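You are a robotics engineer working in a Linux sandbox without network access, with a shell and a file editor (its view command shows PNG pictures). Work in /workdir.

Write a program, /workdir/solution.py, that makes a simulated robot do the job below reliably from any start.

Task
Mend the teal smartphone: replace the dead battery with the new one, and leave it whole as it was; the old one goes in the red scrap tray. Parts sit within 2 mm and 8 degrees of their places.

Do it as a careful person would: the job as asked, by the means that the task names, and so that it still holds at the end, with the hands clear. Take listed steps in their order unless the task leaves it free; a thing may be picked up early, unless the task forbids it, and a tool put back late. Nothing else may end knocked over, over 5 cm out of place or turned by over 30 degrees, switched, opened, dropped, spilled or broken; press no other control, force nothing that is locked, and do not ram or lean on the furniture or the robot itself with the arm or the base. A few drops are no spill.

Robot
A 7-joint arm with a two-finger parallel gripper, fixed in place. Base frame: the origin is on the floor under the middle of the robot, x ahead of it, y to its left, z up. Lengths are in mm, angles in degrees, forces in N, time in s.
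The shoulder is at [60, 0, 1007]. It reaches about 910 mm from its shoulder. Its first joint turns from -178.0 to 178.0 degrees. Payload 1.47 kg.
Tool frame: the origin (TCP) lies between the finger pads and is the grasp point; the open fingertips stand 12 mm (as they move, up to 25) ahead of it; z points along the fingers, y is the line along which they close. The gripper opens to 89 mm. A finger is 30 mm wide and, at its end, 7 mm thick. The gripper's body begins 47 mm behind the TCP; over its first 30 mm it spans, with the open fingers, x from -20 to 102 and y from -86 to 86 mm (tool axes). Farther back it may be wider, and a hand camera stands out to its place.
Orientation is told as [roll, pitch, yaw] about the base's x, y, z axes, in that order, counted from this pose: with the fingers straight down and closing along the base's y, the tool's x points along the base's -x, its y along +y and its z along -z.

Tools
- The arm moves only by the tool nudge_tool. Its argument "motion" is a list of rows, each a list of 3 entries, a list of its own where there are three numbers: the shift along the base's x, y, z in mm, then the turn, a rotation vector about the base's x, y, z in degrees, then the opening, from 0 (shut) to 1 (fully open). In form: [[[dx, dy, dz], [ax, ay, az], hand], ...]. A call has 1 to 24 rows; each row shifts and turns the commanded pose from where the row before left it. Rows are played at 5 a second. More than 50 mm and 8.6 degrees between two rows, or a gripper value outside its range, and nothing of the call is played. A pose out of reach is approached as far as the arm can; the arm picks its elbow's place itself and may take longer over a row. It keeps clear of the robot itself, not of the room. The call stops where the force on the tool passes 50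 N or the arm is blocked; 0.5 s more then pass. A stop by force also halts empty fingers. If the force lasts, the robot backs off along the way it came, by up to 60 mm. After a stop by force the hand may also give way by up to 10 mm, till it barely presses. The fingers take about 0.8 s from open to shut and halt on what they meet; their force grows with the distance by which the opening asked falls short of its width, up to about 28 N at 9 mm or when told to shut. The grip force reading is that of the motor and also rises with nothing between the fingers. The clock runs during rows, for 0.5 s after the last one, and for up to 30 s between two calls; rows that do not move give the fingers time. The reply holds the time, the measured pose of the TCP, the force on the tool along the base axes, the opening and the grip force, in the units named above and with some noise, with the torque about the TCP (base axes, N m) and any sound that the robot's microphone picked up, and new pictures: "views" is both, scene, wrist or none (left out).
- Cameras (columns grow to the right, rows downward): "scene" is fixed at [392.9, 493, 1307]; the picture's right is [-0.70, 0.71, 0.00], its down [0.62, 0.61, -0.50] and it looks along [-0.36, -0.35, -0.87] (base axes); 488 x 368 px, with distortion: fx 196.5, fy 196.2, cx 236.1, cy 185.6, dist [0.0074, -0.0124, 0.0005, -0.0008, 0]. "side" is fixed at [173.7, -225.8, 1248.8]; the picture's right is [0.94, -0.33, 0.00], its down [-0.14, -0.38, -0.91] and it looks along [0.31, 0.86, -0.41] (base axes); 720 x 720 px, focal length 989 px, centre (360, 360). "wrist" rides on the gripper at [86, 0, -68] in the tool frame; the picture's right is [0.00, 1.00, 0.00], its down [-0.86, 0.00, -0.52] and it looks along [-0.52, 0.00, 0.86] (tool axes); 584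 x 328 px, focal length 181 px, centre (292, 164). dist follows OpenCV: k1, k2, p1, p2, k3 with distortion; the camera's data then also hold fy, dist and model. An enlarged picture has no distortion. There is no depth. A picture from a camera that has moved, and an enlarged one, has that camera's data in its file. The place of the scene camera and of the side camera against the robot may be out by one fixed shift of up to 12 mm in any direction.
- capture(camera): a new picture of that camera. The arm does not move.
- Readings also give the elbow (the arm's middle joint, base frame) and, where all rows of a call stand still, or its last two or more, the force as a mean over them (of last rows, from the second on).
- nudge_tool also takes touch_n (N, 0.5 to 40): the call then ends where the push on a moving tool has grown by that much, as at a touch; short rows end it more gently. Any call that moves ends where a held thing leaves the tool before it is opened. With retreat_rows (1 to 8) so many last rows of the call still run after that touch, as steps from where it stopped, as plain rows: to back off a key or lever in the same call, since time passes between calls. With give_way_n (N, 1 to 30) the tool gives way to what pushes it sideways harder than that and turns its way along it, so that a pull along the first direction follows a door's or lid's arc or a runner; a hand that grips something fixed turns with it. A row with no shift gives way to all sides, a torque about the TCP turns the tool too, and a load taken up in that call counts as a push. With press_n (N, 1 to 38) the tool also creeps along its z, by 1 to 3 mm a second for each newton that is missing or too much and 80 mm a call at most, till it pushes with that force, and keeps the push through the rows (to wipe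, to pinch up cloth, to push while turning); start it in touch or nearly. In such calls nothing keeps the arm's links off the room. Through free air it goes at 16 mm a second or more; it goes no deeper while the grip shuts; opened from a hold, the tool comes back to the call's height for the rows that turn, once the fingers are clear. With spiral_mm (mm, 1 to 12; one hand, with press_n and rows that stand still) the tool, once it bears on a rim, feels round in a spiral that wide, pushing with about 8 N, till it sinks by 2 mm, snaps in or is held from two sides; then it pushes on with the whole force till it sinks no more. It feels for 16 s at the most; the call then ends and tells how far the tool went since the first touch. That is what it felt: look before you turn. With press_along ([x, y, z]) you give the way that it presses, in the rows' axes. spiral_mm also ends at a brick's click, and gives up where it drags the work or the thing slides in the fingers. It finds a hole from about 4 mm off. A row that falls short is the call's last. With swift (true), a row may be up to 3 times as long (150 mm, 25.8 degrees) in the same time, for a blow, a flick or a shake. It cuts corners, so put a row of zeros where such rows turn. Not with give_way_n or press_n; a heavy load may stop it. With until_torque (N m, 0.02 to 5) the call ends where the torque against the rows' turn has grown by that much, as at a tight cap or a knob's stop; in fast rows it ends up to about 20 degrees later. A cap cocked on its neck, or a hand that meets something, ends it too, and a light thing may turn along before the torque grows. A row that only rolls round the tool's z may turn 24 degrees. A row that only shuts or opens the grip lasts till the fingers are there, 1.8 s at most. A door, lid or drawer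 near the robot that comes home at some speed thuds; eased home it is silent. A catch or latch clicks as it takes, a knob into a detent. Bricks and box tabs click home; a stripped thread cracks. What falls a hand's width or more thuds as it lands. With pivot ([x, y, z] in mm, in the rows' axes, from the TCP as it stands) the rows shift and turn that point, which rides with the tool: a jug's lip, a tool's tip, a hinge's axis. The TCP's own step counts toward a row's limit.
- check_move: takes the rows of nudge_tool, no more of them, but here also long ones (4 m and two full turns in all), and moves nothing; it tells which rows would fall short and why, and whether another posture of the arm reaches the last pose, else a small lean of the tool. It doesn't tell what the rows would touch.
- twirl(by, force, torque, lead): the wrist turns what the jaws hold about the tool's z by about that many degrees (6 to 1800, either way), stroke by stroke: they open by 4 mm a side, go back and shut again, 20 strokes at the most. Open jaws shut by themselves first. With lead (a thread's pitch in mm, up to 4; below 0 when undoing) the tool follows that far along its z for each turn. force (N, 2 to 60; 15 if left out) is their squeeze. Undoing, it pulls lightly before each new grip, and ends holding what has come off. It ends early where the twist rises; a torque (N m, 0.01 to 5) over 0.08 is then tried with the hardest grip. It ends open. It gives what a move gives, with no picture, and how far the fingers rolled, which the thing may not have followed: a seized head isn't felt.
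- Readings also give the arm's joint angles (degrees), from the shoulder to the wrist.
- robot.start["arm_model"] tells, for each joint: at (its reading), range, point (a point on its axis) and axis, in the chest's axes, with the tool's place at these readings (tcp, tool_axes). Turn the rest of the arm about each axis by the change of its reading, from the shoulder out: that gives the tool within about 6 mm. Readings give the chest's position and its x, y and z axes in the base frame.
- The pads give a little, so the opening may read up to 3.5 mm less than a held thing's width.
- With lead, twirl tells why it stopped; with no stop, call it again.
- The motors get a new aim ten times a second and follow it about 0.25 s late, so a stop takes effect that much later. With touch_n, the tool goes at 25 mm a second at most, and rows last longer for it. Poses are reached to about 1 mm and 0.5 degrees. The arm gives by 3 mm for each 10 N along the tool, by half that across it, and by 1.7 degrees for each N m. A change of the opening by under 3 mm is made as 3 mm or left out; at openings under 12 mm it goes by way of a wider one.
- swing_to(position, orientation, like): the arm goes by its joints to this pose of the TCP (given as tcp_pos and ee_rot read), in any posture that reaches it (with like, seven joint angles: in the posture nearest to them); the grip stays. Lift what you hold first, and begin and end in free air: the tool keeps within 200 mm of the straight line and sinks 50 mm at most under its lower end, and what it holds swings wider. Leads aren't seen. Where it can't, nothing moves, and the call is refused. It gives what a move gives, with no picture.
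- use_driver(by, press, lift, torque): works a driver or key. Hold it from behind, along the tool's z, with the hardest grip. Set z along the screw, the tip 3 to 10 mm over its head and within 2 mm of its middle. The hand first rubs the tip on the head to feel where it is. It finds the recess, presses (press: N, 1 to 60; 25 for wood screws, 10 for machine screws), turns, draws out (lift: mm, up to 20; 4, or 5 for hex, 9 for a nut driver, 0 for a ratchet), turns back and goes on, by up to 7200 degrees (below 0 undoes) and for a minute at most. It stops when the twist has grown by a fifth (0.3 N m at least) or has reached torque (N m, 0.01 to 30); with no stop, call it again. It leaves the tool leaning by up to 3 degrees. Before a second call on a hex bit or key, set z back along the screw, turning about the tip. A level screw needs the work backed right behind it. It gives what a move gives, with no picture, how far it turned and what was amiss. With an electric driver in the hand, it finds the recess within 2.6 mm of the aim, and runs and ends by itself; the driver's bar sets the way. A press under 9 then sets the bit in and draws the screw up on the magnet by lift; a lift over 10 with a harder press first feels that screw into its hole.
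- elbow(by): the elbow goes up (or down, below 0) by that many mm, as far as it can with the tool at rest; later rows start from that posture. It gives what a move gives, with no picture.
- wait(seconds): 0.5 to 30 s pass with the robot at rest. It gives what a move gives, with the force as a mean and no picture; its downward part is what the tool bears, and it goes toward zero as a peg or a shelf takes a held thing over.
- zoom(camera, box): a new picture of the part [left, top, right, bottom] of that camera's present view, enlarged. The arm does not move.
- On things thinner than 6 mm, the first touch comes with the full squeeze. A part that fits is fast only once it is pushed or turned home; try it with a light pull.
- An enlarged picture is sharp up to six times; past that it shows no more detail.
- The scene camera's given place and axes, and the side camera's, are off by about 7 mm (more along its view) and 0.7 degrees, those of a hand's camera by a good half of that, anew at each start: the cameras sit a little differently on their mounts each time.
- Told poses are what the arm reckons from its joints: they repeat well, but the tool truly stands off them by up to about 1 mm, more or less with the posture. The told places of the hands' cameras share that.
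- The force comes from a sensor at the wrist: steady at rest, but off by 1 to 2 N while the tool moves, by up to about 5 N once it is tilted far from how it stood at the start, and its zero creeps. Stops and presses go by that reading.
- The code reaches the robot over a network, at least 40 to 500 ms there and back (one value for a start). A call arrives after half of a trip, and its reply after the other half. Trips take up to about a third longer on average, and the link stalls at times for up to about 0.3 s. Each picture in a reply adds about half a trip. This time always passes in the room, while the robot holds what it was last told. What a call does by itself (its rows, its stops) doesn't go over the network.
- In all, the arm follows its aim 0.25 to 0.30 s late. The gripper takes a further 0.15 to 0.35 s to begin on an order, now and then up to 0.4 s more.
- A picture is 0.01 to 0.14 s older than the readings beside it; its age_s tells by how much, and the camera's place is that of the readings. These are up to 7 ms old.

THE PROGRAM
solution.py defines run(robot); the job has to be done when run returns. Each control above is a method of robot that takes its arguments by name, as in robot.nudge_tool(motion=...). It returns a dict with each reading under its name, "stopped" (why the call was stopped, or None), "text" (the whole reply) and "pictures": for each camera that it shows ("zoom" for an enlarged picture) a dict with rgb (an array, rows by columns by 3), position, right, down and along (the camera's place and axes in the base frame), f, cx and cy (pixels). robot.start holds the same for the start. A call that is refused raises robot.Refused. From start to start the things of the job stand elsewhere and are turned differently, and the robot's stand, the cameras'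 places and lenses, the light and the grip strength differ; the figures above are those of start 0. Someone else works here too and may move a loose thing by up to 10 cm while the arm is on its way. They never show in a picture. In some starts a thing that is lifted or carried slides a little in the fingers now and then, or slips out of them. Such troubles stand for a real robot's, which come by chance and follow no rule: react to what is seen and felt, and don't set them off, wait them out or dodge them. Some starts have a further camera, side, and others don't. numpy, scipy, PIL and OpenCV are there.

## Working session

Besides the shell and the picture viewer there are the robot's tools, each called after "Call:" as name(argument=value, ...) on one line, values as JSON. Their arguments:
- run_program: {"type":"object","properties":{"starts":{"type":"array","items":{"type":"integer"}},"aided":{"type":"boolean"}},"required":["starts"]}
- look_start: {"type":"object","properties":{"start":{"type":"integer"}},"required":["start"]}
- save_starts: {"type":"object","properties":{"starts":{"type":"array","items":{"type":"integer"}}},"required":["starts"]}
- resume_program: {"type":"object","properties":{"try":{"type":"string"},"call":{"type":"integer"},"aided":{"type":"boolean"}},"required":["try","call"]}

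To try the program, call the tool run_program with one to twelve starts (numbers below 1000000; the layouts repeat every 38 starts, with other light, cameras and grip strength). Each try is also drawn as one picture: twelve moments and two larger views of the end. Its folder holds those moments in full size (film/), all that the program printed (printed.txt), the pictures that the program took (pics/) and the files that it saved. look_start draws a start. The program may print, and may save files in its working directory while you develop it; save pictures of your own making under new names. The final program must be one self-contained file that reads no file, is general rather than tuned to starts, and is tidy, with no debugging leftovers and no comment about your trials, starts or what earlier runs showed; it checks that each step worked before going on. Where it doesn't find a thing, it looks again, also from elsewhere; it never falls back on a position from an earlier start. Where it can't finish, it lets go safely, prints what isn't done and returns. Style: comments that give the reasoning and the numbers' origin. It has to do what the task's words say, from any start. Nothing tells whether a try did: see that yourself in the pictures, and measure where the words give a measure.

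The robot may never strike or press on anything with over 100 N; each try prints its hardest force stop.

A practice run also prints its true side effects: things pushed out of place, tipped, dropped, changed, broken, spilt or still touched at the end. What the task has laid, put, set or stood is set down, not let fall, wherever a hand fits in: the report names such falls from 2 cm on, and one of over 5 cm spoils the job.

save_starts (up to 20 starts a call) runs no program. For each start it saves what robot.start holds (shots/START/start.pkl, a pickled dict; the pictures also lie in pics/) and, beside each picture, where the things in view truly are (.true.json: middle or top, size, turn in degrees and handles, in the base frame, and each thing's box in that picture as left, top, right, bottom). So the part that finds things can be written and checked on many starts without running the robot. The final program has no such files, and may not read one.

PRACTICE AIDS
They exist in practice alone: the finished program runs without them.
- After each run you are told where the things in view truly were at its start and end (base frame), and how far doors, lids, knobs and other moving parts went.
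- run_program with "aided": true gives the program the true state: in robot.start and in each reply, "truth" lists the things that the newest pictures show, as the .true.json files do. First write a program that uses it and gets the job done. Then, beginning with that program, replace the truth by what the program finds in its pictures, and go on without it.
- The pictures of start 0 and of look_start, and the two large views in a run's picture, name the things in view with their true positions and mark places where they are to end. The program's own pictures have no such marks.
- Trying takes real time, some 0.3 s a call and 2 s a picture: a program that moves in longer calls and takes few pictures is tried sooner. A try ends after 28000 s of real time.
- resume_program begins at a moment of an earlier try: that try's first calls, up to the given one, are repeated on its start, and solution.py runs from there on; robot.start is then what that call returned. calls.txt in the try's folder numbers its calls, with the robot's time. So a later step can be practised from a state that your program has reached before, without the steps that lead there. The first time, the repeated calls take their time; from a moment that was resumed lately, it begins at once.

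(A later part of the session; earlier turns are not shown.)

```bash
cd /workdir && sed -n 331,800p src/50_job.py
```

```text
        last, share = self.places.get(part), 0
        if last is not None and part not in self.arm.fallen:
            T, share = self.measure(part, part.looks[part in self.face_down], last)
        if share < 0.65:
            T, _, look, *_ = self.hunt(part)
            # A part that looks the same both ways round is taken to have turned the lesser way.
            if last is not None and abs(wrap(yaw_of(T) - yaw_of(last))) > look.period / 2:
                T = T @ spin(180)
            if self.on_mat(part, T):
                T = at_height(flat(T), self.mat + part.size[2])
                self.arm.fallen.discard(part)
            T, _ = best([(T, 0.5), self.measure(part, look, T)])
            (self.face_down.discard if look is part else self.face_down.add)(part)
        self.places[part] = T
        return T

    def on_mat(self, part, T):
        """With an edge on the lowest thing here, the foot plate, a part's middle is 4 mm higher.
        The bracket's height may read that much too high, but it would also slant by 13 degrees."""
        doubt = 4.5 if part is BRACKET else 2.5
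        return (T[2, 3] < self.mat + part.size[2] + doubt and slope_of(T) < 6
                and self.outside_tray(T[:3, 3]) > 0)

    def see_tray(self, view):
        """Notes where the tray is, if over half of its rim shows."""
        guesses = search(view, TRAY, self.phone[:3, 3], SEARCH_RADIUS, [self.mat + TRAY.size[2]], 2)
        T, share = recognise(view, TRAY, guesses + [self.tray] * (self.tray is not None), RESTING)
        if share > 0.55:
            self.tray = T
        return share > 0.55

    def see_board(self):
        """The phone's frame as seen now: the arm's reckoning varies by 1 mm with its posture."""
        view = self.arm.close_view(apply(self.phone, list(product((-30, 30), (30, 60), [-4]))))
        T, share = fit(view, BOARD, self.phone, BOLTED, 1.5)
        return T if share > 0.4 else self.phone

    def see_grip(self, part):
        """Measures how the part sits in the fingers. Where it does not look as expected, it
        may have slid or swung further than a fit reaches, so such poses are tried too."""
        expected = self.arm.hand @ self.grip
        view = self.arm.close_view(apply(expected, part.corners(6)))
        T, share = fit(view, part.edges, expected, HELD, 1.5)
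        slides = [pose((0, y, z), (swing, 0, 0))
                  for y in (-5, 0, 5) for z in (0, -2.5) for swing in (-14, -7, 0, 7, 14)]
        if share < 0.8:
            other, better = best(fit(view, part.edges, expected @ s, HELD, 3) for s in slides)
            if better > share + 0.2:
                T, share = other, better
        if share > 0.4:         # the fingers hide a good part of it
            self.grip = inv(self.arm.hand) @ T
        return share > 0.4

    # ---- Room for the parts and the hand ----

    def map_points(self):
        return grid(at_height(self.phone, self.mat), MAP_RADIUS, MAP_CELL)

    def cell(self, points):
        """The map's index for these points."""
        x, y, _ = np.clip(apply(inv(self.phone), points).T, -MAP_RADIUS, MAP_RADIUS) + MAP_RADIUS
        return tuple(np.round(np.array([y, x]) / MAP_CELL).astype(int))

    def bare_mat(self, view):
        return ndimage.median_filter(view.colour_maps(self.map_points())["mat"], 3) > 0

    def survey(self):
        """Maps the mat: what one view finds hidden behind a thing, another shows.
        True if the tray was seen too."""
        self.views = [self.look_out(k) for k in range(3)]
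        self.green = np.any([self.bare_mat(view) for view in self.views], axis=0)
        # The floor may look green too; the mat is the green that adjoins the fixture.
        labels, _ = ndimage.label(self.green | self.area(self.phone, *np.add(FIXTURE[0][:2], 30)))
        mat = np.uint8(labels == labels[self.cell(self.phone[:3, 3])])
        whole = cv2.fillConvexPoly(0 * mat, cv2.convexHull(cv2.findNonZero(mat)), 1)
        self.off_mat = ~ndimage.binary_erosion(whole, iterations=2)
        return any(self.see_tray(view) for view in self.views)

    def area(self, T, width, length):
        """The map's cells under a rectangle around a frame's origin."""
        return (abs(apply(inv(T), self.map_points())[..., :2]) < (width / 2, length / 2)).all(-1)

    def outside_tray(self, points):
        """How far these points lie outside the tray's outline; below 0 if inside."""
        if self.tray is None:
            return math.inf
        return (abs(apply(inv(self.tray), points)[..., :2]) - np.divide(TRAY.size[:2], 2)).max(-1)

    def ground(self, points, loose):
        """How high the tray, the fixture and the leaflet stand under these points.
        Elsewhere there are loose things of the given heights."""
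        x, y, _ = apply(inv(self.phone), points).T
        outside = self.outside_tray(points)
        height = np.select([outside < -TRAY_WALL, outside < 1], [TRAY_FLOOR, TRAY.size[2]],
                           np.zeros(len(points)) + loose)
        for w, l, h in FIXTURE:
            height[(abs(x) < w / 2 + 0.5) & (abs(y) < l / 2 + 0.5)] = h
        return self.mat + np.maximum(height, (y - LEAFLET) / 0.7)

    def clash(self, hand, width, bare):
        """How badly the open hand would meet things at a pose: 0 if not at all, about 4
        with a fingertip's corner on something, 30 with a whole fingertip."""
        if not self.arm.reaches(hand):
            return math.inf
        points = apply(hand, hand_points(width + 2 * FINGER_PLAY))
        ground = self.ground(points, CLUTTER * ~bare[self.cell(points)])
        depth = np.maximum(ground - points[:, 2], 0)
        return min(depth.max(), 3) + np.sum(depth ** 2) / 50

    def choose_hold(self, part):
        """The hold with the most room on a part that has just been located.
        Its cost is infinite if no hold is within reach."""
        T, upset = self.places[part], self.needs_turning(part)
        off = inv(self.seat(part)) @ T
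        if np.linalg.norm(off[:3, 3]) < 3 and slope_of(off) < 3 and not upset:
            return usual_hold(part)
        bare = self.green | self.off_mat | self.bare_mat(self.arm.wide_view())

        def cost(hold):
            """On the scale of a clash. A hold like one that has failed counts as three corners."""
            hand = T @ hold.hand
            askew = (hand[2, 0] / 0.2) ** 2         # a finger that is lower meets the floor
            again = sum(12 * math.exp(-unlike(hand, other) / 12) for other in self.failed)
            way = slope_of(hand) / 45 + abs(self.arm.last_joint(hand) - self.arm.joints[6]) / 200
            return hold.cost + self.clash(hand, hold.width, bare) + askew + again + way

        holds = all_holds(part)
        if part in self.arm.fallen:     # its pose is too unsure for any hold to be the usual one
            holds = [replace(hold, cost=hold.cost or SECOND_PICK) for hold in holds]
        hold = min(holds + tipping_holds(part) * upset, key=cost)
        return hold if cost(hold) < math.inf else replace(hold, cost=math.inf)

    def open_mat(self, part):
        """Two maps: where the part may lie, and where the fingers may stand. They may also
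        stand beyond the mat's border, and in the room kept for taking the other parts again."""
        for_part, for_fingers = self.green & ~self.off_mat, self.green | self.off_mat
        for other, T in self.places.items():
            if other is not part:
                kept = self.area(T, other.size[0] + 2 * FINGER_ROOM, 2 * FINGER_HALF_WIDTH)
                for_fingers &= ~self.area(T, *other.size[:2])
                for_part &= for_fingers & ~kept
        return for_part & ~self.area(self.phone, *FIXTURE[0][:2]), for_fingers

    def spots(self, part, near, holds, free):
        """The poses, nearest first, at which a part lies within the free area and the holds
        are well within reach. A turn of 3 degrees counts as 1 mm, the way toward the
        leaflet fourfold."""
        points, (w, l, h) = self.map_points()[::2, ::2], part.size
        back = np.maximum(apply(inv(self.phone), points)[..., 1] - BACK, 0)
        way = np.linalg.norm(points - near[:3, 3], axis=-1) + 3 * back
        found = []
        for yaw in range(0, 360, 15):
            shape = stamp(0, part.tab / 2, w, l + part.tab, yaw + 180, 72, MAP_CELL)
            fits = signal.fftconvolve(~free, shape, "same")[::2, ::2] < 0.5
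            heading = yaw_of(self.phone) + yaw
            for hold in holds:
                fits &= self.arm.overreach(spin(heading) @ hold.hand, points) < -12
            cost = way + abs(wrap(heading - yaw_of(near))) / 3
            found += zip(cost[fits], points[fits] + h * UP, repeat(heading))
        return (level(point, heading) for _, point, heading in sorted(found, key=lambda f: f[0]))

    def free_spot(self, part, near, holds):
        """A place to lay a part, near a pose and with room for these holds. The margin
        around it is cut where room is short; in the end the least cramped place has to do."""
        rooms = [ndimage.distance_transform_edt(free) * MAP_CELL for free in self.open_mat(part)]
        cramped = []
        for margin in (20, 12, 6, 3, 0):
            for_part, for_fingers = (room > margin for room in rooms)
            for spot in self.spots(part, near, holds, for_part):
                clash = sum(self.clash(spot @ hold.hand, hold.width, for_fingers) for hold in holds)
                if clash == 0:
                    return spot
                if margin == 0 and clash < math.inf:
                    cramped.append((spot, -clash))
        if not cramped:
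            raise Setback("there is no free place on the mat")
        return best(cramped)[0]

    # ---- Handling ----

    def approach(self, goal):
        """Takes the hand over an unusual pose. It turns high up, and leans only when there."""
        arm, goal = self.arm, at_height(goal, self.arm.hand[2, 3])
        arm.go(flat(arm.hand))
        arm.go(at_height(flat(goal), self.top + HIGH))
        arm.untwist()
        arm.go(flat(goal))
        arm.go(goal)

    def straddle(self, part, hold, goal):
        """Brings the open fingers down on either side of a part."""
        arm, gap = self.arm, hold.width + 2 * FINGER_PLAY
        out = unit(UP - goal[2, 0] * goal[:3, 0])       # upward, but with each finger in its plane
        start = shifted(goal, (arm.hand - goal)[2, 3] / out[2] * out)
        arm.set_gap(gap)
        (self.approach if hold.cost else arm.go)(start)
        above = shifted(goal, (part.depth + 3) * out)
        if arm.feel(above, 5):
            raise Setback("something is in the fingers' way")
        arm.settle(above, (0.45, 0.45, 1))      # in the phone the fingers have about 1 mm to spare
        if hold.cost:
            # The height of a fallen part is less sure, so the fingers feel for the floor. They
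            # come back by what they lengthen as they close.
            longer = finger_reach(hold.width) - finger_reach(gap)
            arm.feel(shifted(goal, -(longer + 3) * out), 1.5)
            arm.move(shifted(arm.hand, (longer + 0.6) * out))
        elif not arm.feel(goal, 2) or arm.hand[2, 3] < goal[2, 3] + 1:
            arm.settle(goal, (1, 1, 0.4))
        # It takes 1.5 mm to hold a part by. One that is hemmed in is pinched with less in the
        # end: even a miss shifts it to where there may be more room.
        if arm.hand[2, 3] > goal[2, 3] + part.depth - 1.5 and not (hold.cost and self.hard_to_get):
            raise Setback("the fingers do not get down beside it")

    def pinch(self, part, hold):
        """Closes the fingers on a part and returns the width that they hold. They stop short
        of it first: a finger caught behind a rib would pull on it with twice the grip force."""
        arm, before = self.arm, self.arm.force
        arm.set_gap(hold.width + 1)
        if np.linalg.norm(arm.force - before) < 12:     # a loose part gives way under far less
            arm.set_gap(0)
            # Taken lengthwise, a battery may have a finger on its tab or beside it.
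            for width in (hold.width, hold.width - part.tab * (hold.turn % 180 > 0)):
                # A hold that reads narrow is on an edge only; it has to do if no better one is had.
                if arm.fits(width) and (arm.gap > width - 1 or self.hard_to_get):
                    return width
        arm.set_gap(max(arm.gap, hold.width) + 2 * FINGER_PLAY)
        raise Setback("the fingers do not close on it")

    def drag(self, part):
        """Draws a part 25 mm toward more room, or back within reach, with the shut fingertips
        on its top. Their pads grip it better than it grips what it lies on."""
        arm, T = self.arm, self.places[part]
        bare = self.green | self.off_mat | self.area(T, *np.add(part.size[:2], 8))
        spots = np.vstack([apply(T, k * part.corners()[::2]) for k in (0, 0.4, 0.8)])

        def bad(way):
            """Steps up, drops of over 10 mm, and how far the upright hand stays out of reach."""
            swept = np.vstack([spots + k * way for k in (0.5, 1, 1.5)]) - part.size[2] * UP
            step = self.ground(swept, CLUTTER * ~bare[self.cell(swept)]) - swept[:, 2]
            beyond = arm.overreach(shifted(flat(T), way + 50 * UP))
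            return np.maximum(step, -10 - step).clip(0).sum() + max(beyond + 20, 0)

        def cost(hand):
            """Only the tray and the fixture count: the fingers stay over loose things."""
            clashes = [self.clash(shifted(hand, k * way), 0, bare | True) for k in (0, 1)]
            return sum(clashes) + math.dist(hand[:2, 3], T[:2, 3]) / 20 + slope_of(hand) / 10

        way = min((apply(spin(yaw), (25, 0, 0)) for yaw in range(0, 360, 15)), key=bad)
        # Leaned fingers touch with a corner, and reach 140 mm farther.
        tips = [pose(turn=(lean, 0, 0)) @ pose((0, y, finger_reach(0)))
                for lean, y in ((0, -12), (0, 0), (0, 12), (30, 15), (-30, -15))]
        places = product(spots, yaw_of(self.phone) + np.arange(0, 360, 45), tips)
        hand = min((level(spot, yaw) @ tip for spot, yaw, tip in places), key=cost)
        self.approach(hand)
        arm.set_gap(0)
        if not arm.feel(shifted(hand, 5 * UP), 5) and arm.feel(shifted(hand, -5 * UP), 1.5):
            arm.move(shifted(arm.hand, way), 3, press_n=4, press_along=[0, 0, -1])

    def take(self, part):
        """Picks up a part that has just been located."""
        arm, T, hold = self.arm, self.places[part], self.choose_hold(part)
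        self.views_before = self.views
        if hold.cost == math.inf:
            self.drag(part)
            raise Setback("it is out of reach")
        self.failed.append(T @ hold.hand)
        if hold.cost and len(self.failed) % 3 == 0:         # instead of every third pick
            self.drag(part)
            raise Setback("it is hemmed in")
        self.straddle(part, hold, T @ hold.hand)
        width = self.pinch(part, hold)
        T = T @ pose((0, (hold.width - width) / 2, 0))      # the jaws have centred it
        arm.held, arm.width, self.hold, self.grip = part, width, hold, inv(arm.hand) @ T
        # Squeezing frees the clips, so it comes out with no pull to speak of.
        if not arm.move(shifted(arm.hand, 9 * UP), 3, rest=0, touch_n=20):
            arm.set_gap(hold.width + 2 * FINGER_PLAY)
            raise Setback("it does not come away")
        self.failed = []
        arm.fallen.discard(part)
        if self.on_mat(part, T):        # where it lay, and its shadow of 4 mm, is free now
            w, l, _ = part.size
            self.green |= self.area(T @ pose((0, part.tab / 2, 0)), w + 8, l + part.tab + 8)

    def carry(self, part, T):
        """Takes the held part over a place, no higher than it takes to pass over the phone."""
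        arm, goal = self.arm, T @ inv(self.grip)
        way = [goal]
        if self.hold.cost and abs(wrap(yaw_of(goal) - yaw_of(arm.hand))) > 25:
            way = [flat(arm.hand), flat(goal), goal]        # a leaned hand would sweep wide
        body = np.vstack([apply(self.grip, part.corners()), hand_points(arm.width)])
        z = self.top + CARRY - min((body @ hand[2, :3]).min() for hand in [arm.hand] + way)
        try:
            arm.rise(z, 20)
            for hand in way:
                arm.go(at_height(hand, z), 25)
        finally:        # if it has fallen, this is where to look first
            self.places[part] = at_height(flat(arm.hand @ self.grip), self.mat + part.size[2])

    def release(self):
        """Opens the fingers and lifts them clear of the part, which is 8 mm high at most."""
        self.arm.set_gap(self.arm.width + 2 * FINGER_PLAY)
        self.arm.go(shifted(self.arm.hand, 12 * UP), 6)

    def set_down(self, part, T):
        """Lowers the held part until it touches, and lets go. If that is early, the place is
        taken, unless the part has swung in the fingers and hangs lower than it is thought to."""
        arm = self.arm
        self.carry(part, T)
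        sure = self.hold.cost == 0 and self.see_grip(part)
        goal = T @ inv(self.grip)
        slow = shifted(goal, (3.5 if sure else 10) * UP)        # the soonest that it can touch
        if not arm.feel(slow, 5):
            arm.feel(shifted(goal, -4 * UP), 1.5)
        if sure and arm.hand[2, 3] > slow[2, 3]:
            self.green &= np.linalg.norm(self.map_points() - T[:3, 3], axis=-1) > 25
            raise Setback("the place is not free")
        self.release()

    def needs_turning(self, part):
        """Scrap may lie either way up; any other part has to be face up."""
        return part in self.face_down and part is not DEAD_BATTERY

    def put_aside(self, part):
        """Lays the held part on a free place, turning it face up if it was taken for that."""
        arm, tipping = self.arm, self.hold.cost < 0
        at_release = tipped(part, self.hold) if tipping else np.eye(4)
        to_be_tipped = self.needs_turning(part) and not tipping
        then = tipping_holds(part)[0] if to_be_tipped else usual_hold(part)
        here = arm.hand @ self.grip
        leaving = self.hold.cost == 0 and math.dist(here[:3, 3], self.seat(part)[:3, 3]) < 25
        spot = self.free_spot(part, self.gate(part) if leaving else here,
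                              [Hold(at_release @ self.hold.hand, arm.width), then])
        if leaving:
            self.carry(part, self.gate(part))
        self.set_down(part, spot @ at_release)
        self.places[part] = spot
        if self.hold.cost:              # it has to be seen afresh which side is up
            arm.fallen.add(part)
        if not self.on_mat(part, self.locate(part)):
            raise Setback("it does not lie flat on the mat")

    def fetch(self, part):
        """Gets a part that has just been located into the usual hold, face up. One that
        lies too awkwardly for that is first laid out afresh."""
        for _ in range(4):          # free it, turn it over, take it, and one to spare
            self.take(part)
            if self.hold.cost == 0 and not self.needs_turning(part):
                return
            self.put_aside(part)
        raise Setback("it cannot be got into the usual hold")

    # ---- The steps. Each begins with empty fingers, from whatever a setback has left. ----

    def park(self, part):
        """Lays a part on the mat, unless it lies there already with room for the usual hold."""
        self.survey()
        if not self.on_mat(part, self.locate(part)) or self.choose_hold(part).cost:
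            self.take(part)
            self.put_aside(part)

    def in_tray(self, part):
        """Whether all of a part is inside the tray and under its rim, as both are seen now."""
        if not (self.survey() or self.see_tray(self.look_out(3))):
            raise Setback("the tray is not to be seen")
        corners = apply(self.locate(part), part.corners())
        return self.outside_tray(corners).max() < 0 and corners[:, 2].max() < self.tray[2, 3] - 5

    def tray_spot(self, part):
        """The held part in the tray's middle: square to it and across the phone, which keeps
        the camera off the leaflet, or else turned to where the hand has most room."""
        yaw = yaw_of(self.phone) - 90 + wrap(yaw_of(self.tray) - yaw_of(self.phone), 90)
        middle = level((*self.tray[:2, 3], self.mat + TRAY_FLOOR + part.size[2]), yaw)
        turns = sorted(range(-180, 180, 15), key=abs)
        spots = [middle @ spin(turn) @ pose((0, -part.tab / 2, 0)) for turn in turns]
        hold = self.hold
        return min(spots, key=lambda T: self.clash(T @ hold.hand, hold.width, self.green))

    def scrap(self, part):
        """Lays a part in the tray, unless it is there already."""
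        if self.in_tray(part):
            return
        self.fetch(part)
        for _ in range(4):          # the tray may be moved while the hand is on its way
            aim = self.tray[:2, 3]
            self.carry(part, self.tray_spot(part))
            if self.see_tray(self.arm.wide_view()) and math.dist(self.tray[:2, 3], aim) < 10:
                break
        else:
            raise Setback("the tray is not under the hand")
        spot = self.tray_spot(part)
        self.set_down(part, spot)
        self.places[part] = spot
        if not self.in_tray(part):
            raise Setback("it is not in the tray")

    def install(self, part):
        """Takes a part from wherever it is and fits it into the phone."""
        self.survey()
        self.locate(part)
        self.fetch(part)
        self.carry(part, self.gate(part))
        if not any(self.insert(part, aim) for aim in AIMS):
            raise Setback("it does not go down into its seat")
        self.places[part] = self.seat(part)
        self.release()
        self.check_seat(part)

    def insert(self, part, aim):
        """Lowers the held part into its seat and pushes it home; False if it stays high."""
        arm = self.arm
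        # Right over its seat the cover would hide the board.
        self.carry(part, self.seat(part) @ pose((0, -42 if part is COVER else 0, 0)))
        seat = self.see_board() @ pose(part.seat)
        if part is COVER:
            self.carry(part, seat)
        if not self.see_grip(part):
            raise Setback("it is not to be made out in the fingers")
        # The fingertips have 1.2 mm to the floor; a swing of 4 degrees takes 1 mm of that.
        off = self.hold.hand @ self.grip
        if abs(off[1, 3]) > part.room or off[2, 3] > 1 or np.linalg.norm(turn_of(off)) > 4:
            raise Setback("it sits askew in the fingers")
        goal = seat @ pose(aim) @ inv(self.grip)
        above = shifted(goal, (part.size[2] + 1.5) * UP)
        arm.feel(above, 3)
        arm.settle(above, (0.3, 0.3, 1))        # well within the fit's play
        arm.zero_force()
        arm.feel(shifted(goal, 1.5 * UP), 1)
        return self.press_home(part, goal[2, 3])

    def press_home(self, part, z):
        """Pushes on a part that is home with the TCP at that height. Before its clips catch,
        it stands up to 1.6 mm high; if it is well above that, it is on a rim and is not forced."""
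        highest = z + (2.6 if part.snap else 1.2)
        height = self.arm.push(part.snap or SLIDING_FORCE, z - 2, highest)
        return self.arm.snapped or height < highest

    def check_seat(self, part):
        """Sees that the part is in its place, to twice its play, and feels that it is all the
        way down, to half the height at which it would rest on its clips."""
        T = self.locate(part)
        seat = self.seat(part) if part is COVER else self.see_board() @ pose(part.seat)
        off = inv(seat) @ T
        if np.linalg.norm(off[:2, 3]) > 1.6 or abs(wrap(yaw_of(off), part.period)) > 3:
            raise Setback("it is not in its seat")
        limit = self.seat(part)[2, 3] + 0.8
        if self.touch(seat, 5) > limit:
            self.press_home(part, seat[2, 3] + finger_reach(0))
            if self.touch(seat, 5) > limit:
                raise Setback("it stands proud of its seat")

    def persist(self, what, step, *parts):
        """Does a step, trying again after a setback. False if no try works."""
        for _ in range(TRIES):
            try:
                if self.arm.held:
                    self.put_aside(self.arm.held)
                step(*parts)
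                print("Done:", what)
                return True
            except (Setback, self.robot.Refused) as setback:
                print(f"Setback ({what}): {setback}")
        return False

    def stand_clear(self):
        """Takes the hand up, away from everything."""
        if self.phone is not None:
            self.look_out(0)

    def let_go(self):
        """The last resort for a part that cannot be put aside: it is lowered where it is."""
```

```bash
cd /workdir && sed -n 800,830p src/50_job.py; cat src/40_arm.py; cat dev/onphonebuild.sh dev/build.sh; cat dev/holdv.py
```

```text
        """The last resort for a part that cannot be put aside: it is lowered where it is."""
        self.arm.feel(shifted(self.arm.hand, -80 * UP), 2)
        self.arm.set_gap(FULL_GAP)
        self.stand_clear()


def run(robot):
    job = Job(robot)
    # The leaflet's order.
    steps = [
        ("find the phone", job.find_phone),
        ("calibrate the hand camera", job.calibrate),
        ("take off the cover", job.park, COVER),
        ("take out the coil plate", job.park, COIL),
        ("take out the connector bracket", job.park, BRACKET),
        ("put the dead battery in the scrap tray", job.scrap, DEAD_BATTERY),
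        ("fit the new battery", job.install, NEW_BATTERY),
        ("refit the connector bracket", job.install, BRACKET),
        ("refit the coil plate", job.install, COIL),
        ("refit the cover", job.install, COVER),
        ("see that the dead battery is still in the tray", job.scrap, DEAD_BATTERY),
    ]
    for k, step in enumerate(steps):
        if not job.persist(*step):
            print("Not done:", "; ".join(what for what, *_ in steps[k:]))
            break
    if not job.persist("stand clear", job.stand_clear) and job.arm.held:
        with suppress(Setback, robot.Refused):
            job.let_go()
# --------------------------------------------------------------------------
# The arm. The "hand" is the tool's frame turned so that it reads like a part:
# origin at the TCP, x along the jaws' travel, y toward the camera, z up.
# --------------------------------------------------------------------------

FULL_GAP = 88.9             # finger_gap with the jaws fully open
FINGER_HALF_WIDTH = 15
FINGER_PLAY = 4.5           # between each open finger and the part: over twice what a pose is off
SHOULDER = (60, 0, 0)       # from the chest, by the data sheet
FARTHEST = 910              # of the TCP from the shoulder, by the data sheet
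WRIST = 247                 # by the arm's model, the wrist is this far behind the TCP
WRIST_OFFSET = 76           # and this far beside the tool's axis
REACH = 640                 # of the wrist from the shoulder; the arm is stretched at 649 mm
NEUTRAL = 455               # with the hand this far out and high up, the upper arm stands upright
SLIDING_FORCE = 6           # twice what a part without clips needs to slide into its seat
STILL = (np.zeros(3), np.zeros(3))


class Setback(Exception):
    """A step has not worked. It may be tried again."""


def finger_reach(gap):
    """How far the fingertips stand ahead of the TCP. The fingers swing on 55 mm
    links, which gives the data sheet's 12 mm when open and 25 mm when shut."""
    return math.sqrt(55 ** 2 - (gap / 2 - 9) ** 2) - 29.7


@lru_cache
def hand_points(gap):
    """Points on the outside of the hand, from the data sheet and pictures of it: fingertips,
    the fingers' thin ends and thick parts, then links, body, camera and wrist."""
    side, tip = gap / 2, -finger_reach(gap)
    right = [*product(side + np.array([0, 3.5, 7]), range(-15, 16, 5), [tip]),
             *product(side + np.array([0, 7]), (-15, 15), tip + np.array([4, 8])),
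             *product(side + np.array([0, 7, 14]), (-15, 0, 15),
                      tip + np.array([12, 16, 20, 25, 32, 40])),
             (side + 48, 0, 55), (50, -22, 45), (50, 32, 45), (18, -58, 80), (15, 102, 65),
             *product([50], (-50, 50), (200, 290))]
    return np.vstack([right, np.multiply(right, (-1, 1, 1))])


class Arm:
    """Moves, touches and pictures, with the robot's last readings."""

    def __init__(self, robot):
        self.robot = robot
        self.snapped = False
        self.note(robot.start)
        self.opening = min(1.0, self.gap / FULL_GAP)
        self.held, self.width = None, 0     # the part in the fingers and its width between them
        self.fallen = set()                 # parts that may have come to lie any way
        self.tare = self.force
        self.shoulder = np.add(robot.start["chest position"], SHOULDER)
        self.lens = robot.start["pictures"]["wrist"]
        self.camera = inv(self.hand) @ camera_pose(self.lens)   # on the hand; calibrated later
        self.gains = np.ones(3)                                 # white balance

    def note(self, reply):
        tool = pose(reply["tcp_pos"])
        tool[:3, :3] = Rotation.from_euler("xyz", reply["ee_rot"], degrees=True).as_matrix()
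        self.hand = tool @ spin(90)
        self.gap = reply["finger_gap"]
        self.force = np.array(reply.get("mean force", reply["wrist_force"]))
        self.joints = np.array(reply["joint angles"])
        self.snapped |= "snap" in str(reply.get("heard"))

    def play(self, steps, **options):
        """Plays (shift, turn) steps, 24 to a call. False if the arm was stopped on the way."""
        rows = [[list(map(float, d)), list(map(float, w)), self.opening] for d, w in steps]
        for first in range(0, len(rows), 24):
            reply = self.robot.nudge_tool(motion=rows[first:first + 24], **options)
            self.note(reply)
            if self.held and (not self.fits(self.width) or "left the tool" in reply["text"]):
                self.fallen.add(self.held)
                self.set_gap(self.width + 2 * FINGER_PLAY)      # it may still hang by a corner
                raise Setback("it slipped out of the fingers")
            if "out of reach" in reply["text"]:
                raise Setback("the arm does not reach that far")
            if reply["stopped"]:
                return False
        return True

    def fits(self, width):
        """Whether the jaws stand at this width. The pads give by up to 3.5 mm."""
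        return -4 < self.gap - width < 2.5

    def bearing(self, T):
        x, y = T[:2, 3] - self.shoulder[:2]
        return math.degrees(math.atan2(y, x))

    def out(self, bearing, distance, z):
        """The point at this bearing and level distance from the shoulder, and at this height."""
        return apply(level((*self.shoulder[:2], z), bearing), (distance, 0, 0))

    def distance(self, points):
        return np.linalg.norm(points[..., :2] - self.shoulder[:2], axis=-1)

    def last_joint(self, hand):
        """About the angle of the last joint with the hand at a pose."""
        return wrap(self.bearing(hand) - yaw_of(hand) - 90)

    def overreach(self, hand, shifts=0):
        """How far the wrist is beyond its reach with the hand at a pose, or at shifts of it."""
        x, y, z = np.moveaxis(apply(inv(hand), self.shoulder - shifts), -1, 0)
        return np.hypot(np.hypot(x, y) - WRIST_OFFSET, z - WRIST) - REACH

    def reaches(self, hand):
        """The wrist cannot lean the hand outward by over 40 degrees, and past a slope of 62
        its housing would come down to the things on the bench. Near its own column the arm
        has to fold up and may change its posture."""
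        outward = (inv(spin(self.bearing(hand))) @ hand)[0, 2]
        return (self.overreach(hand) < 0 and self.distance(apply(hand, WRIST * UP)) > 230
                and abs(self.last_joint(hand)) < 150
                and outward < math.sin(math.radians(40)) and slope_of(hand) < 62)

    def move(self, goal, step=40.0, rest=1, **options):
        """A straight move in rows of up to this step and 8 degrees (8.6 are allowed). It turns
        the way round that keeps the last joint in its range."""
        start = self.hand
        yaw = wrap(yaw_of(goal) - yaw_of(start))
        roll = self.joints[6] + wrap(self.bearing(goal) - self.bearing(start)) - yaw
        yaw += roll - wrap(roll)
        lean = turn_of(inv(spin(yaw) @ start) @ goal)
        way = goal[:3, 3] - start[:3, 3]
        n = math.ceil(max(np.linalg.norm(way) / step, (abs(yaw) + np.linalg.norm(lean)) / 8, 1))
        path = [spin(yaw * k / n) @ start @ pose(turn=lean * k / n) for k in range(n + 1)]
        steps = [(way / n, turn_of(b @ inv(a))) for a, b in zip(path, path[1:])]
        return self.play(steps + [STILL] * rest, **options)

    def go(self, goal, step=40.0):
        """A move through free air, to the pose or as near to it as is within reach."""
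        inward = apply(spin(self.bearing(goal @ pose(WRIST * UP))), (-1, 0, 0))
        if not self.move(shifted(goal, max(self.overreach(goal), 0) * inward), step):
            raise Setback("the arm was stopped on its way")

    def untwist(self):
        """Brings the elbow back over the line from shoulder to hand. It wanders as the hand
        turns, and from far out it may whip round when the hand nears the robot. Each swing
        takes back 30 degrees at most, which keeps the (upright) hand within about 10 mm."""
        for _ in range(6):
            q = self.joints
            if abs(q[2]) < 10:
                return
            upright = (self.bearing(self.hand), q[1] * math.cos(math.radians(q[2])), 0, q[3], 0,
                       q[5], self.last_joint(self.hand))
            like = q + (upright - q) * min(1, 30 / abs(q[2]))
            tool = Rotation.from_matrix((self.hand @ spin(-90))[:3, :3])
            try:
                self.note(self.robot.swing_to(
                    position=self.hand[:3, 3].tolist(), like=like.tolist(),
                    orientation=tool.as_euler("xyz", degrees=True).tolist()))
            except self.robot.Refused:
                return

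    def rise(self, z, step=40.0):
        if self.hand[2, 3] < z - 2:
            self.go(at_height(self.hand, z), step)

    def feel(self, goal, step):
        """Moves toward a goal in steps of this size; True if it meets something first. The
        force reading wavers by 1 to 2 N in motion, so a touch counts when it comes twice."""
        for _ in range(8):
            before = self.hand[:3, 3]
            if self.move(goal, step, rest=0, touch_n=2.5):
                return False
            if np.linalg.norm(self.hand[:3, 3] - before) < 1:
                break
            step = 1
        return True

    def settle(self, goal, tolerance):
        """Homes in on a pose. The joints move in steps that are up to 1 mm at the hand,
        so correcting the whole error at once would overshoot."""
        for _ in range(6):
            error, turn = goal[:3, 3] - self.hand[:3, 3], turn_of(goal @ inv(self.hand))
            if (abs(error) <= tolerance).all() and np.linalg.norm(turn) < 0.3:
                return
            self.play([(0.65 * error, 0.65 * turn)])

    def push(self, force, lowest, highest):
        """Pushes down with up to this force, until a clip snaps or the TCP is at its lowest,
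        but only lightly above the highest. Returns the height reached, with the load taken off.

        The arm gives 3 mm per 10 N along the tool and 1.5 mm across it. Following most of
        the side force lets a part slide down its chamfers and leaves it unstrained."""

        def step(load, dz):
            self.play([((*0.12 * load[:2], dz), np.zeros(3)), STILL, STILL])

        self.snapped = False
        for _ in range(40):
            load = self.force - self.tare
            limit = force if self.hand[2, 3] < highest else SLIDING_FORCE
            if load[2] >= limit or self.snapped or self.hand[2, 3] <= lowest:
                break
            step(load, -np.clip((limit - load[2]) / 4, 1, 2) if load[2] > 3 else -1)
        height = self.hand[2, 3]
        for _ in range(20):
            load = self.force - self.tare
            if load[2] < 2.5:
                break
            step(load, np.clip(load[2] / 3.5, 1, 5))
        return height

    def zero_force(self):
        self.play([STILL] * 2)
        self.tare = self.force

    def set_gap(self, gap):
        self.held = None
        self.opening = float(np.clip(gap / FULL_GAP, 0, 1))
        self.play([STILL] * 2)

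    def wide_view(self):
        picture = self.robot.capture(camera="wrist")["pictures"]["wrist"]
        return View(picture, self.hand @ self.camera, self.gains)

    def close_view(self, points):
        """The closest picture (six times at most) that holds these points."""
        size = np.array(self.lens["rgb"].shape[1::-1])
        p = apply(inv(self.hand @ self.camera), points)
        q = p[:, :2] / np.maximum(p[:, 2:], 1) * self.lens["f"]
        q = np.clip(q + (self.lens["cx"], self.lens["cy"]), 0, size)
        half = size * np.clip((np.ptp(q, axis=0) / size).max(), 1 / 6, 1) / 2
        middle = np.clip((q.min(0) + q.max(0)) / 2, half, size - half)
        box = [int(round(b)) for b in (*(middle - half), *(middle + half))]
        picture = self.robot.zoom(camera="wrist", box=box)["pictures"]["zoom"]
        return View(picture, self.hand @ self.camera, self.gains)


#!/bin/sh
cd /workdir
cat src/*.py dev/hooks.py > solution.py
echo "SEED='$1'" >> solution.py
cat dev/onphone.py >> solution.py
python3 -m py_compile solution.py
#!/bin/sh
cd /workdir
cat src/*.py > solution.py
[ "$1" = final ] || cat dev/hooks.py >> solution.py
python3 -m py_compile solution.py
exec(open('/workdir/dev/off.py').read())
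class FakeArm(Arm):
    def __init__(s): s.shoulder=np.array([60,0,1007.]); s.fallen=set()
def fakejob(r,s):
    j=Job.__new__(Job); j.arm=FakeArm(); j.phone=phone(r,s); j.tray=None; j.places={}; j.face_down=set(); j.failed=[]; return j
if __name__=='__main__':
    r,s,n=32,1,545
    j=fakejob(r,s); V=views(r,s); v=V[n]
    T=j.phone@pose([-63.62,-11.97,-34.48],[0,0,-66.54]); g=j.bare_mat(v)
    rows=[]
    for way in product(range(0,360,90),range(-45,61,15),(0,-.5,.5,-1,1)):
        h=hold_on(BRACKET,*way); rows.append((h.cost+j.clash(T@h.hand,h.width,g),way,round(j.arm.last_joint(T@h.hand))))
    for x in sorted(rows)[:12]: print(x)
    print([ (round(x[0],1),)+x[1:] for x in rows if x[1][0]%180==0 and x[1][1] in(0,30) and abs(x[1][2])==1])
    P=grid(at_height(j.phone,j.mat)@pose((-60,-12,0)),70,.25); rgb,_=v.sample(P); im=np.clip(rgb,0,255).astype(np.uint8)
    x,y,_=apply(inv(j.phone),P).transpose(2,0,1); c=np.round(np.array([y,x])/2).astype(int)+140
    im2=im.copy(); im2[~g[c[0],c[1]]]//=3
    save([im[::-1],im2[::-1]])
```

```bash
cd /workdir && cat src/30_vision.py; ls; ls runs 2>/dev/null | tail -30; cat dev/lg.sh
```

```text
# --------------------------------------------------------------------------
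# Seeing. Colour patches say roughly where a thing is; fitting its edges in an
# enlarged picture then gives its pose to one or two tenths of a millimetre.
#
# A fit's "share" is the part of the edges that it finds in place. The right pose
# gives 0.7 to 1, less where the thing is partly hidden; chance gives up to 0.5.
# --------------------------------------------------------------------------

BLUR = 0.22     # no edge is sharper than this: the parts' own are rounded

# How far a guess may be off: along x, y, z, then about them.
RESTING = (5, 5, 0.15, 0.2, 0.2, 4)     # on a support of known height
LYING = (5, 5, 4, 0.3, 0.3, 4)          # level, on a support of unknown height
ANYHOW = (6, 6, 8, 10, 10, 6)
HELD = (0.5, 2, 0.7, 1, 0.5, 0.7)       # the jaws centre and square it, but it may slide
BOLTED = (1, 1, 0.3, 0.1, 0.1, 0.25)    # off only by the arm's own error

# A fit makes up for some 15 degrees, so these cover all slants up to the steepest.
STEEPEST = 62
SLANTS = [apply(spin(way), (slant, 0, 0))
          for slant, step in ((20, 60), (45, 45)) for way in range(0, 360, step)]


def camera_pose(picture):
    T = pose(picture["position"])
    axes = np.column_stack([picture[key] for key in ("right", "down", "along")])
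    T[:3, :3] = Rotation.from_matrix(axes).as_matrix()
    return T


class View:
    """A picture with the pose of its camera."""

    def __init__(self, picture, at, gains=np.ones(3)):
        # Clipping after the balance keeps burnt-out white white.
        self.rgb = np.minimum(picture["rgb"] * gains, 255 * gains.min()).astype(np.float32)
        self.pose = at
        self.eye = at[:3, 3]
        self.focal = picture["f"]
        self.centre = np.array([picture["cx"], picture["cy"]])

    def sample(self, points):
        """The colours at a grid of points in space, and which of them are in the picture."""
        p = apply(inv(self.pose), points)
        q = p[..., :2] / np.maximum(p[..., 2:], 1e-3) * self.focal + self.centre - 0.5
        seen = ((q >= 0) & (q <= np.array(self.rgb.shape[1::-1]) - 1)).all(-1) & (p[..., 2] > 0)
        q = (q * seen[..., None]).astype(np.float32)
        return cv2.remap(self.rgb, q[..., 0], q[..., 1], cv2.INTER_LINEAR), seen

    def colour_maps(self, points):
        """For each of the COLOURS, which of these points have it."""
        rgb, seen = self.sample(points)
        hue, saturation, value = cv2.split(cv2.cvtColor(rgb, cv2.COLOR_RGB2HSV))
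        return {name: (seen & (abs(wrap(hue - middle)) <= spread) & (value >= least)
                       & (saturation >= low) & (saturation <= high)).astype(np.float32)
                for name, (middle, spread, low, high, least) in COLOURS.items()}


def differs(before, now, points):
    """Which points of a grid differ between two views from one place, by more than a shift
    of one cell and 15 grey levels (over three times the grain) can explain."""
    (a, in_a), (b, in_b) = before.sample(points), now.sample(points)
    beyond = [np.maximum(p - cv2.dilate(q, None), cv2.erode(q, None) - p)
              for p, q in ((a, b), (b, a))]
    return (np.max(beyond, axis=(0, 3)) > 15) & in_a & in_b


def grid(T, radius, cell):
    """Points on the square of that half width around a frame's origin, in its plane."""
    s = np.arange(-math.ceil(radius / cell), math.ceil(radius / cell) + 1) * cell
    x, y = np.meshgrid(s, s)
    return apply(T, np.dstack([x, y, 0 * x]))


def stamp(x, y, width, length, yaw, radius, cell):
    """A rectangle with soft borders, turned by yaw about the middle of a small grid."""
    p = grid(level((0, 0, 0), -yaw), radius, cell)
    inside = np.array([width, length]) / 2 - abs(p[..., :2] - (x, y))
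    return np.clip(inside / cell + 0.5, 0, 1).prod(-1).astype(np.float32)


def search(view, thing, centre, radius, heights, count, slants=((0, 0, 0),)):
    """The poses near a point, best first, at which the picture has the thing's colours:
    so many for each of these heights and slants."""
    extent = max(math.hypot(abs(x) + w / 2, abs(y) + l / 2) for _, x, y, w, l, _ in thing.patches)
    # Steps of a thirtieth of its length and of 6 degrees leave it within a fit's reach.
    cell, yaws = max(max(thing.size) / 30, radius / 120), np.arange(0, thing.period, 6)
    kernels = {}
    for colour, *shape, weight in thing.patches:
        # Turned by half a turn, since a convolution turns it back.
        patch = np.array([stamp(*shape, yaw + 180, extent, cell) for yaw in yaws])
        kernels[colour] = kernels.get(colour, 0) + weight * patch / patch.sum((1, 2), keepdims=True)
    found, rim = [], math.ceil(extent / cell)
    for z, slant in product(heights, slants):
        middle = np.array([*centre[:2], z])
        points = grid(pose(middle, slant), radius + extent, cell)
        maps = view.colour_maps(points)
        scores = sum(signal.fftconvolve(maps[colour][None], kernel, "valid", axes=(1, 2))
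                     for colour, kernel in kernels.items())
        points = points[rim:-rim, rim:-rim]
        top = scores.max(0) * (np.linalg.norm(points - middle, axis=-1) <= radius)
        for _ in range(count):
            i = np.unravel_index(top.argmax(), top.shape)
            if top[i] > 0.25:               # a quarter of a perfect likeness
                yaw = yaws[scores[:, i[0], i[1]].argmax()]
                found.append((top[i], pose(points[i], slant) @ spin(yaw)))
            top[np.linalg.norm(points - points[i], axis=-1) < extent / 2] = 0
    return [T for _, T in sorted(found, key=lambda f: -f[0])]


def silhouette(edges, T, eye):
    """Where edges show from the eye: a wall that faces it shows down to its foot. Returns
    points on the outline, the directions across and along it, and how far to trust each
    point: a wall's foot lies in shadow and seems up to 0.4 mm off."""
    out, up = edges[:, 3:5] @ T[:3, :2].T, T[:3, 2]
    wall, fillet = edges[:, 5:6], edges[:, 6:7]
    along = np.cross(up, out)
    p = apply(T, edges[:, :3]) - fillet * (out + up)
    foot = (((eye - p) * out).sum(1, keepdims=True) > fillet) * np.maximum(wall - 2 * fillet, 0)
    p -= foot * up
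    across = unit(np.cross(eye - p, along))
    across *= np.sign((across * out).sum(1, keepdims=True))
    return p + fillet * across, across, along, np.where(foot[:, 0] > 1.5, 0.1, 1)


def match(view, points, across, along, mixes, reach, pixel):
    """For each outline point, the offset (mm) and height of the best colour step within reach."""
    ds = max(0.8 * pixel, reach / 10, BLUR) / 2
    s = np.arange(-int(reach / ds) - 5, int(reach / ds) + 6) * ds
    profile, seen = 0, True
    for a in (-0.5, 0, 0.5):
        rgb, inside = view.sample((points + a * along)[:, None] + s[:, None] * across[:, None])
        profile = profile + (rgb * mixes[:, None]).sum(2) / 3
        seen = seen & inside.all(1)
    # Scaled by sigma * sqrt(2 pi), the derivative's peak is the height of the step.
    drop = -ndimage.gaussian_filter1d(profile, 2, axis=1, order=1) * 5
    inner, at = drop[:, 1:-1], s[1:-1]
    peaks = (inner >= drop[:, :-2]) & (inner > drop[:, 2:]) & (abs(at) <= reach)
    merit = peaks * inner * np.exp(-0.5 * (at / reach) ** 2)
    # A parabola through the peak and its neighbours places it between the samples.
    k, i = merit.argmax(1) + 1, np.arange(len(points))
    before, peak, after = drop[i, k - 1], drop[i, k], drop[i, k + 1]
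    between = 0.5 * (before - after) / np.minimum(before - 2 * peak + after, -1e-6)
    return s[k] + ds * np.clip(between, -1, 1), peak * (merit.max(1) > 0) * seen


def fit(view, edges, guess, spread, reach=4.0):
    """The pose near a guess that lays the edges on the picture's, and the share that it
    lays there. spread: how far off the guess may be, along and about its own axes."""
    T, prior = guess, np.array(spread, float) ** -2
    pixel = np.linalg.norm(apply(guess, edges[:, :3]) - view.eye, axis=1).mean() / view.focal
    doubt = max(0.3, pixel)         # of one edge point
    # The reach shrinks to a tenth over six rounds, but not below two pixels.
    for reach in np.maximum(reach * 0.62 ** np.arange(6), max(0.6, 2 * pixel)):
        points, across, along, trust = silhouette(edges, T, view.eye)
        offset, step = match(view, points, across, along, edges[:, 7:], reach, pixel)
        normal = across @ T[:3, :3]
        J = np.hstack([normal, np.radians(np.cross(apply(inv(T), points), normal))])
        moved, x = numbers(inv(guess) @ T), np.zeros(6)
        for scale in np.maximum(reach / np.arange(1, 5), max(0.12, pixel / 2)):
            # Steps under 4 grey levels are grain. Stray matches lose weight round by round.
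            w = trust * np.clip((step - 4) / 10, 0, 1) / (1 + ((offset - J @ x) / scale) ** 2) ** 2
            w /= doubt ** 2
            x = np.linalg.solve(J.T @ (J * w[:, None]) + np.diag(prior),
                                J.T @ (w * offset) - prior * moved)
        T = T @ pose(x[:3], x[3:])
    return T, np.mean((step > 7) & (abs(offset - J @ x) < doubt))


def best(fits):
    """Of (pose, share) pairs, the one with the largest share."""
    return max(fits, key=lambda f: f[1], default=(None, 0))


def recognise(view, thing, guesses, spread):
    """The best fit from these guesses, each in every quarter turn that looks different."""
    return best(fit(view, thing.edges, T @ spin(turn), spread, 6)
                for T in guesses for turn in range(0, thing.period, 90))


class Sighting(NamedTuple):
    pose: np.ndarray
    share: float
    look: Thing         # the part with its face up or down
    spread: tuple       # the freedom that the fit had
    eye: np.ndarray     # where it was seen from


def sightings(view, part, centre, radius, floor, possible):
    """Fair fits of a part near a point: flat or aslant, on the floor or on something as
    high as the battery rest, the tray or the phone. A look-alike may match its colours
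    better than it does itself, so the runners-up at possible places are fitted too."""
    found, heights = [], floor + np.array([0, 12, 24, 35])
    for look in part.looks:
        aslant = replace(look, patches=[*look.patches, *look.mirrored])
        flats = search(view, look, centre, radius, heights + part.size[2], 3)
        slants = search(view, aslant, centre, radius, heights[1:], 2, SLANTS)
        flats, slants = [*filter(possible, flats)][:5], [*filter(possible, slants)][:12]
        guesses = chain(product(flats, [LYING]), product(flats + slants, [ANYHOW]))
        for (guess, spread), turn in product(guesses, range(0, look.period, 90)):
            T, share = fit(view, look.edges, guess @ spin(turn), spread, 6)
            found.append(Sighting(T, share, look, spread, view.eye))
    return [seen for seen in found if seen.share > 0.4]


def borne_out(seen, view):
    """A sighting checked in a second view. A look-alike of another size, or a slant taken
    the wrong way, agrees with one view only; a true pose with both, to within 3 or 4 mm."""
    T, share = fit(view, seen.look.edges, seen.pose, seen.spread)
    corners = seen.look.corners()
    apart = np.linalg.norm(apply(seen.pose, corners) - apply(T, corners), axis=1).max()
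    # Each view is good to 0.5 mm across its line of sight and to 2.5 mm along it.
    rays = unit(T[:3, 3] - np.array([seen.eye, view.eye]))
    a, b = (np.eye(3) - (1 - (0.5 / 2.5) ** 2) * np.outer(ray, ray) for ray in rays)
    mean = seen.pose @ pose(turn=turn_of(inv(seen.pose) @ T) / 2)
    mean[:3, 3] = np.linalg.solve(a + b, a @ seen.pose[:3, 3] + b @ T[:3, 3])
    agreed = share * math.exp(-(apart / 6) ** 4)
    return seen._replace(pose=mean, share=(seen.share + agreed) / 2)


__pycache__
dev
pics
runs
shots
solution.py
src
src_v1
src_v2
src_v3
src_v4
src_v5
src_v5_thirdlook
src_v6
src_v6pre
start0
060_start226
060_start227
060_start228
060_start229
061_start5018
061_start5019
061_start5020
061_start5021
061_start5022
061_start5023
061_start5024
061_start5025
061_start5026
061_start5027
061_start5028
061_start5029
062_start5026
063_start5026
064_start700
064_start701
064_start702
064_start703
064_start704
064_start705
064_start706
064_start707
064_start708
064_start709
064_start710
064_start711
#!/bin/sh
# lg.sh run start [from to]
d=$(ls -d /workdir/runs/$(printf %03d $1)_start$2)
grep -v -E ' st \[|settle|ba max|  push|board|released|heard|tray True' $d/log.txt | awk -v a=${3:-0} -v b=${4:-99999} '$1>=a && $1<=b' | cut -c1-170
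```

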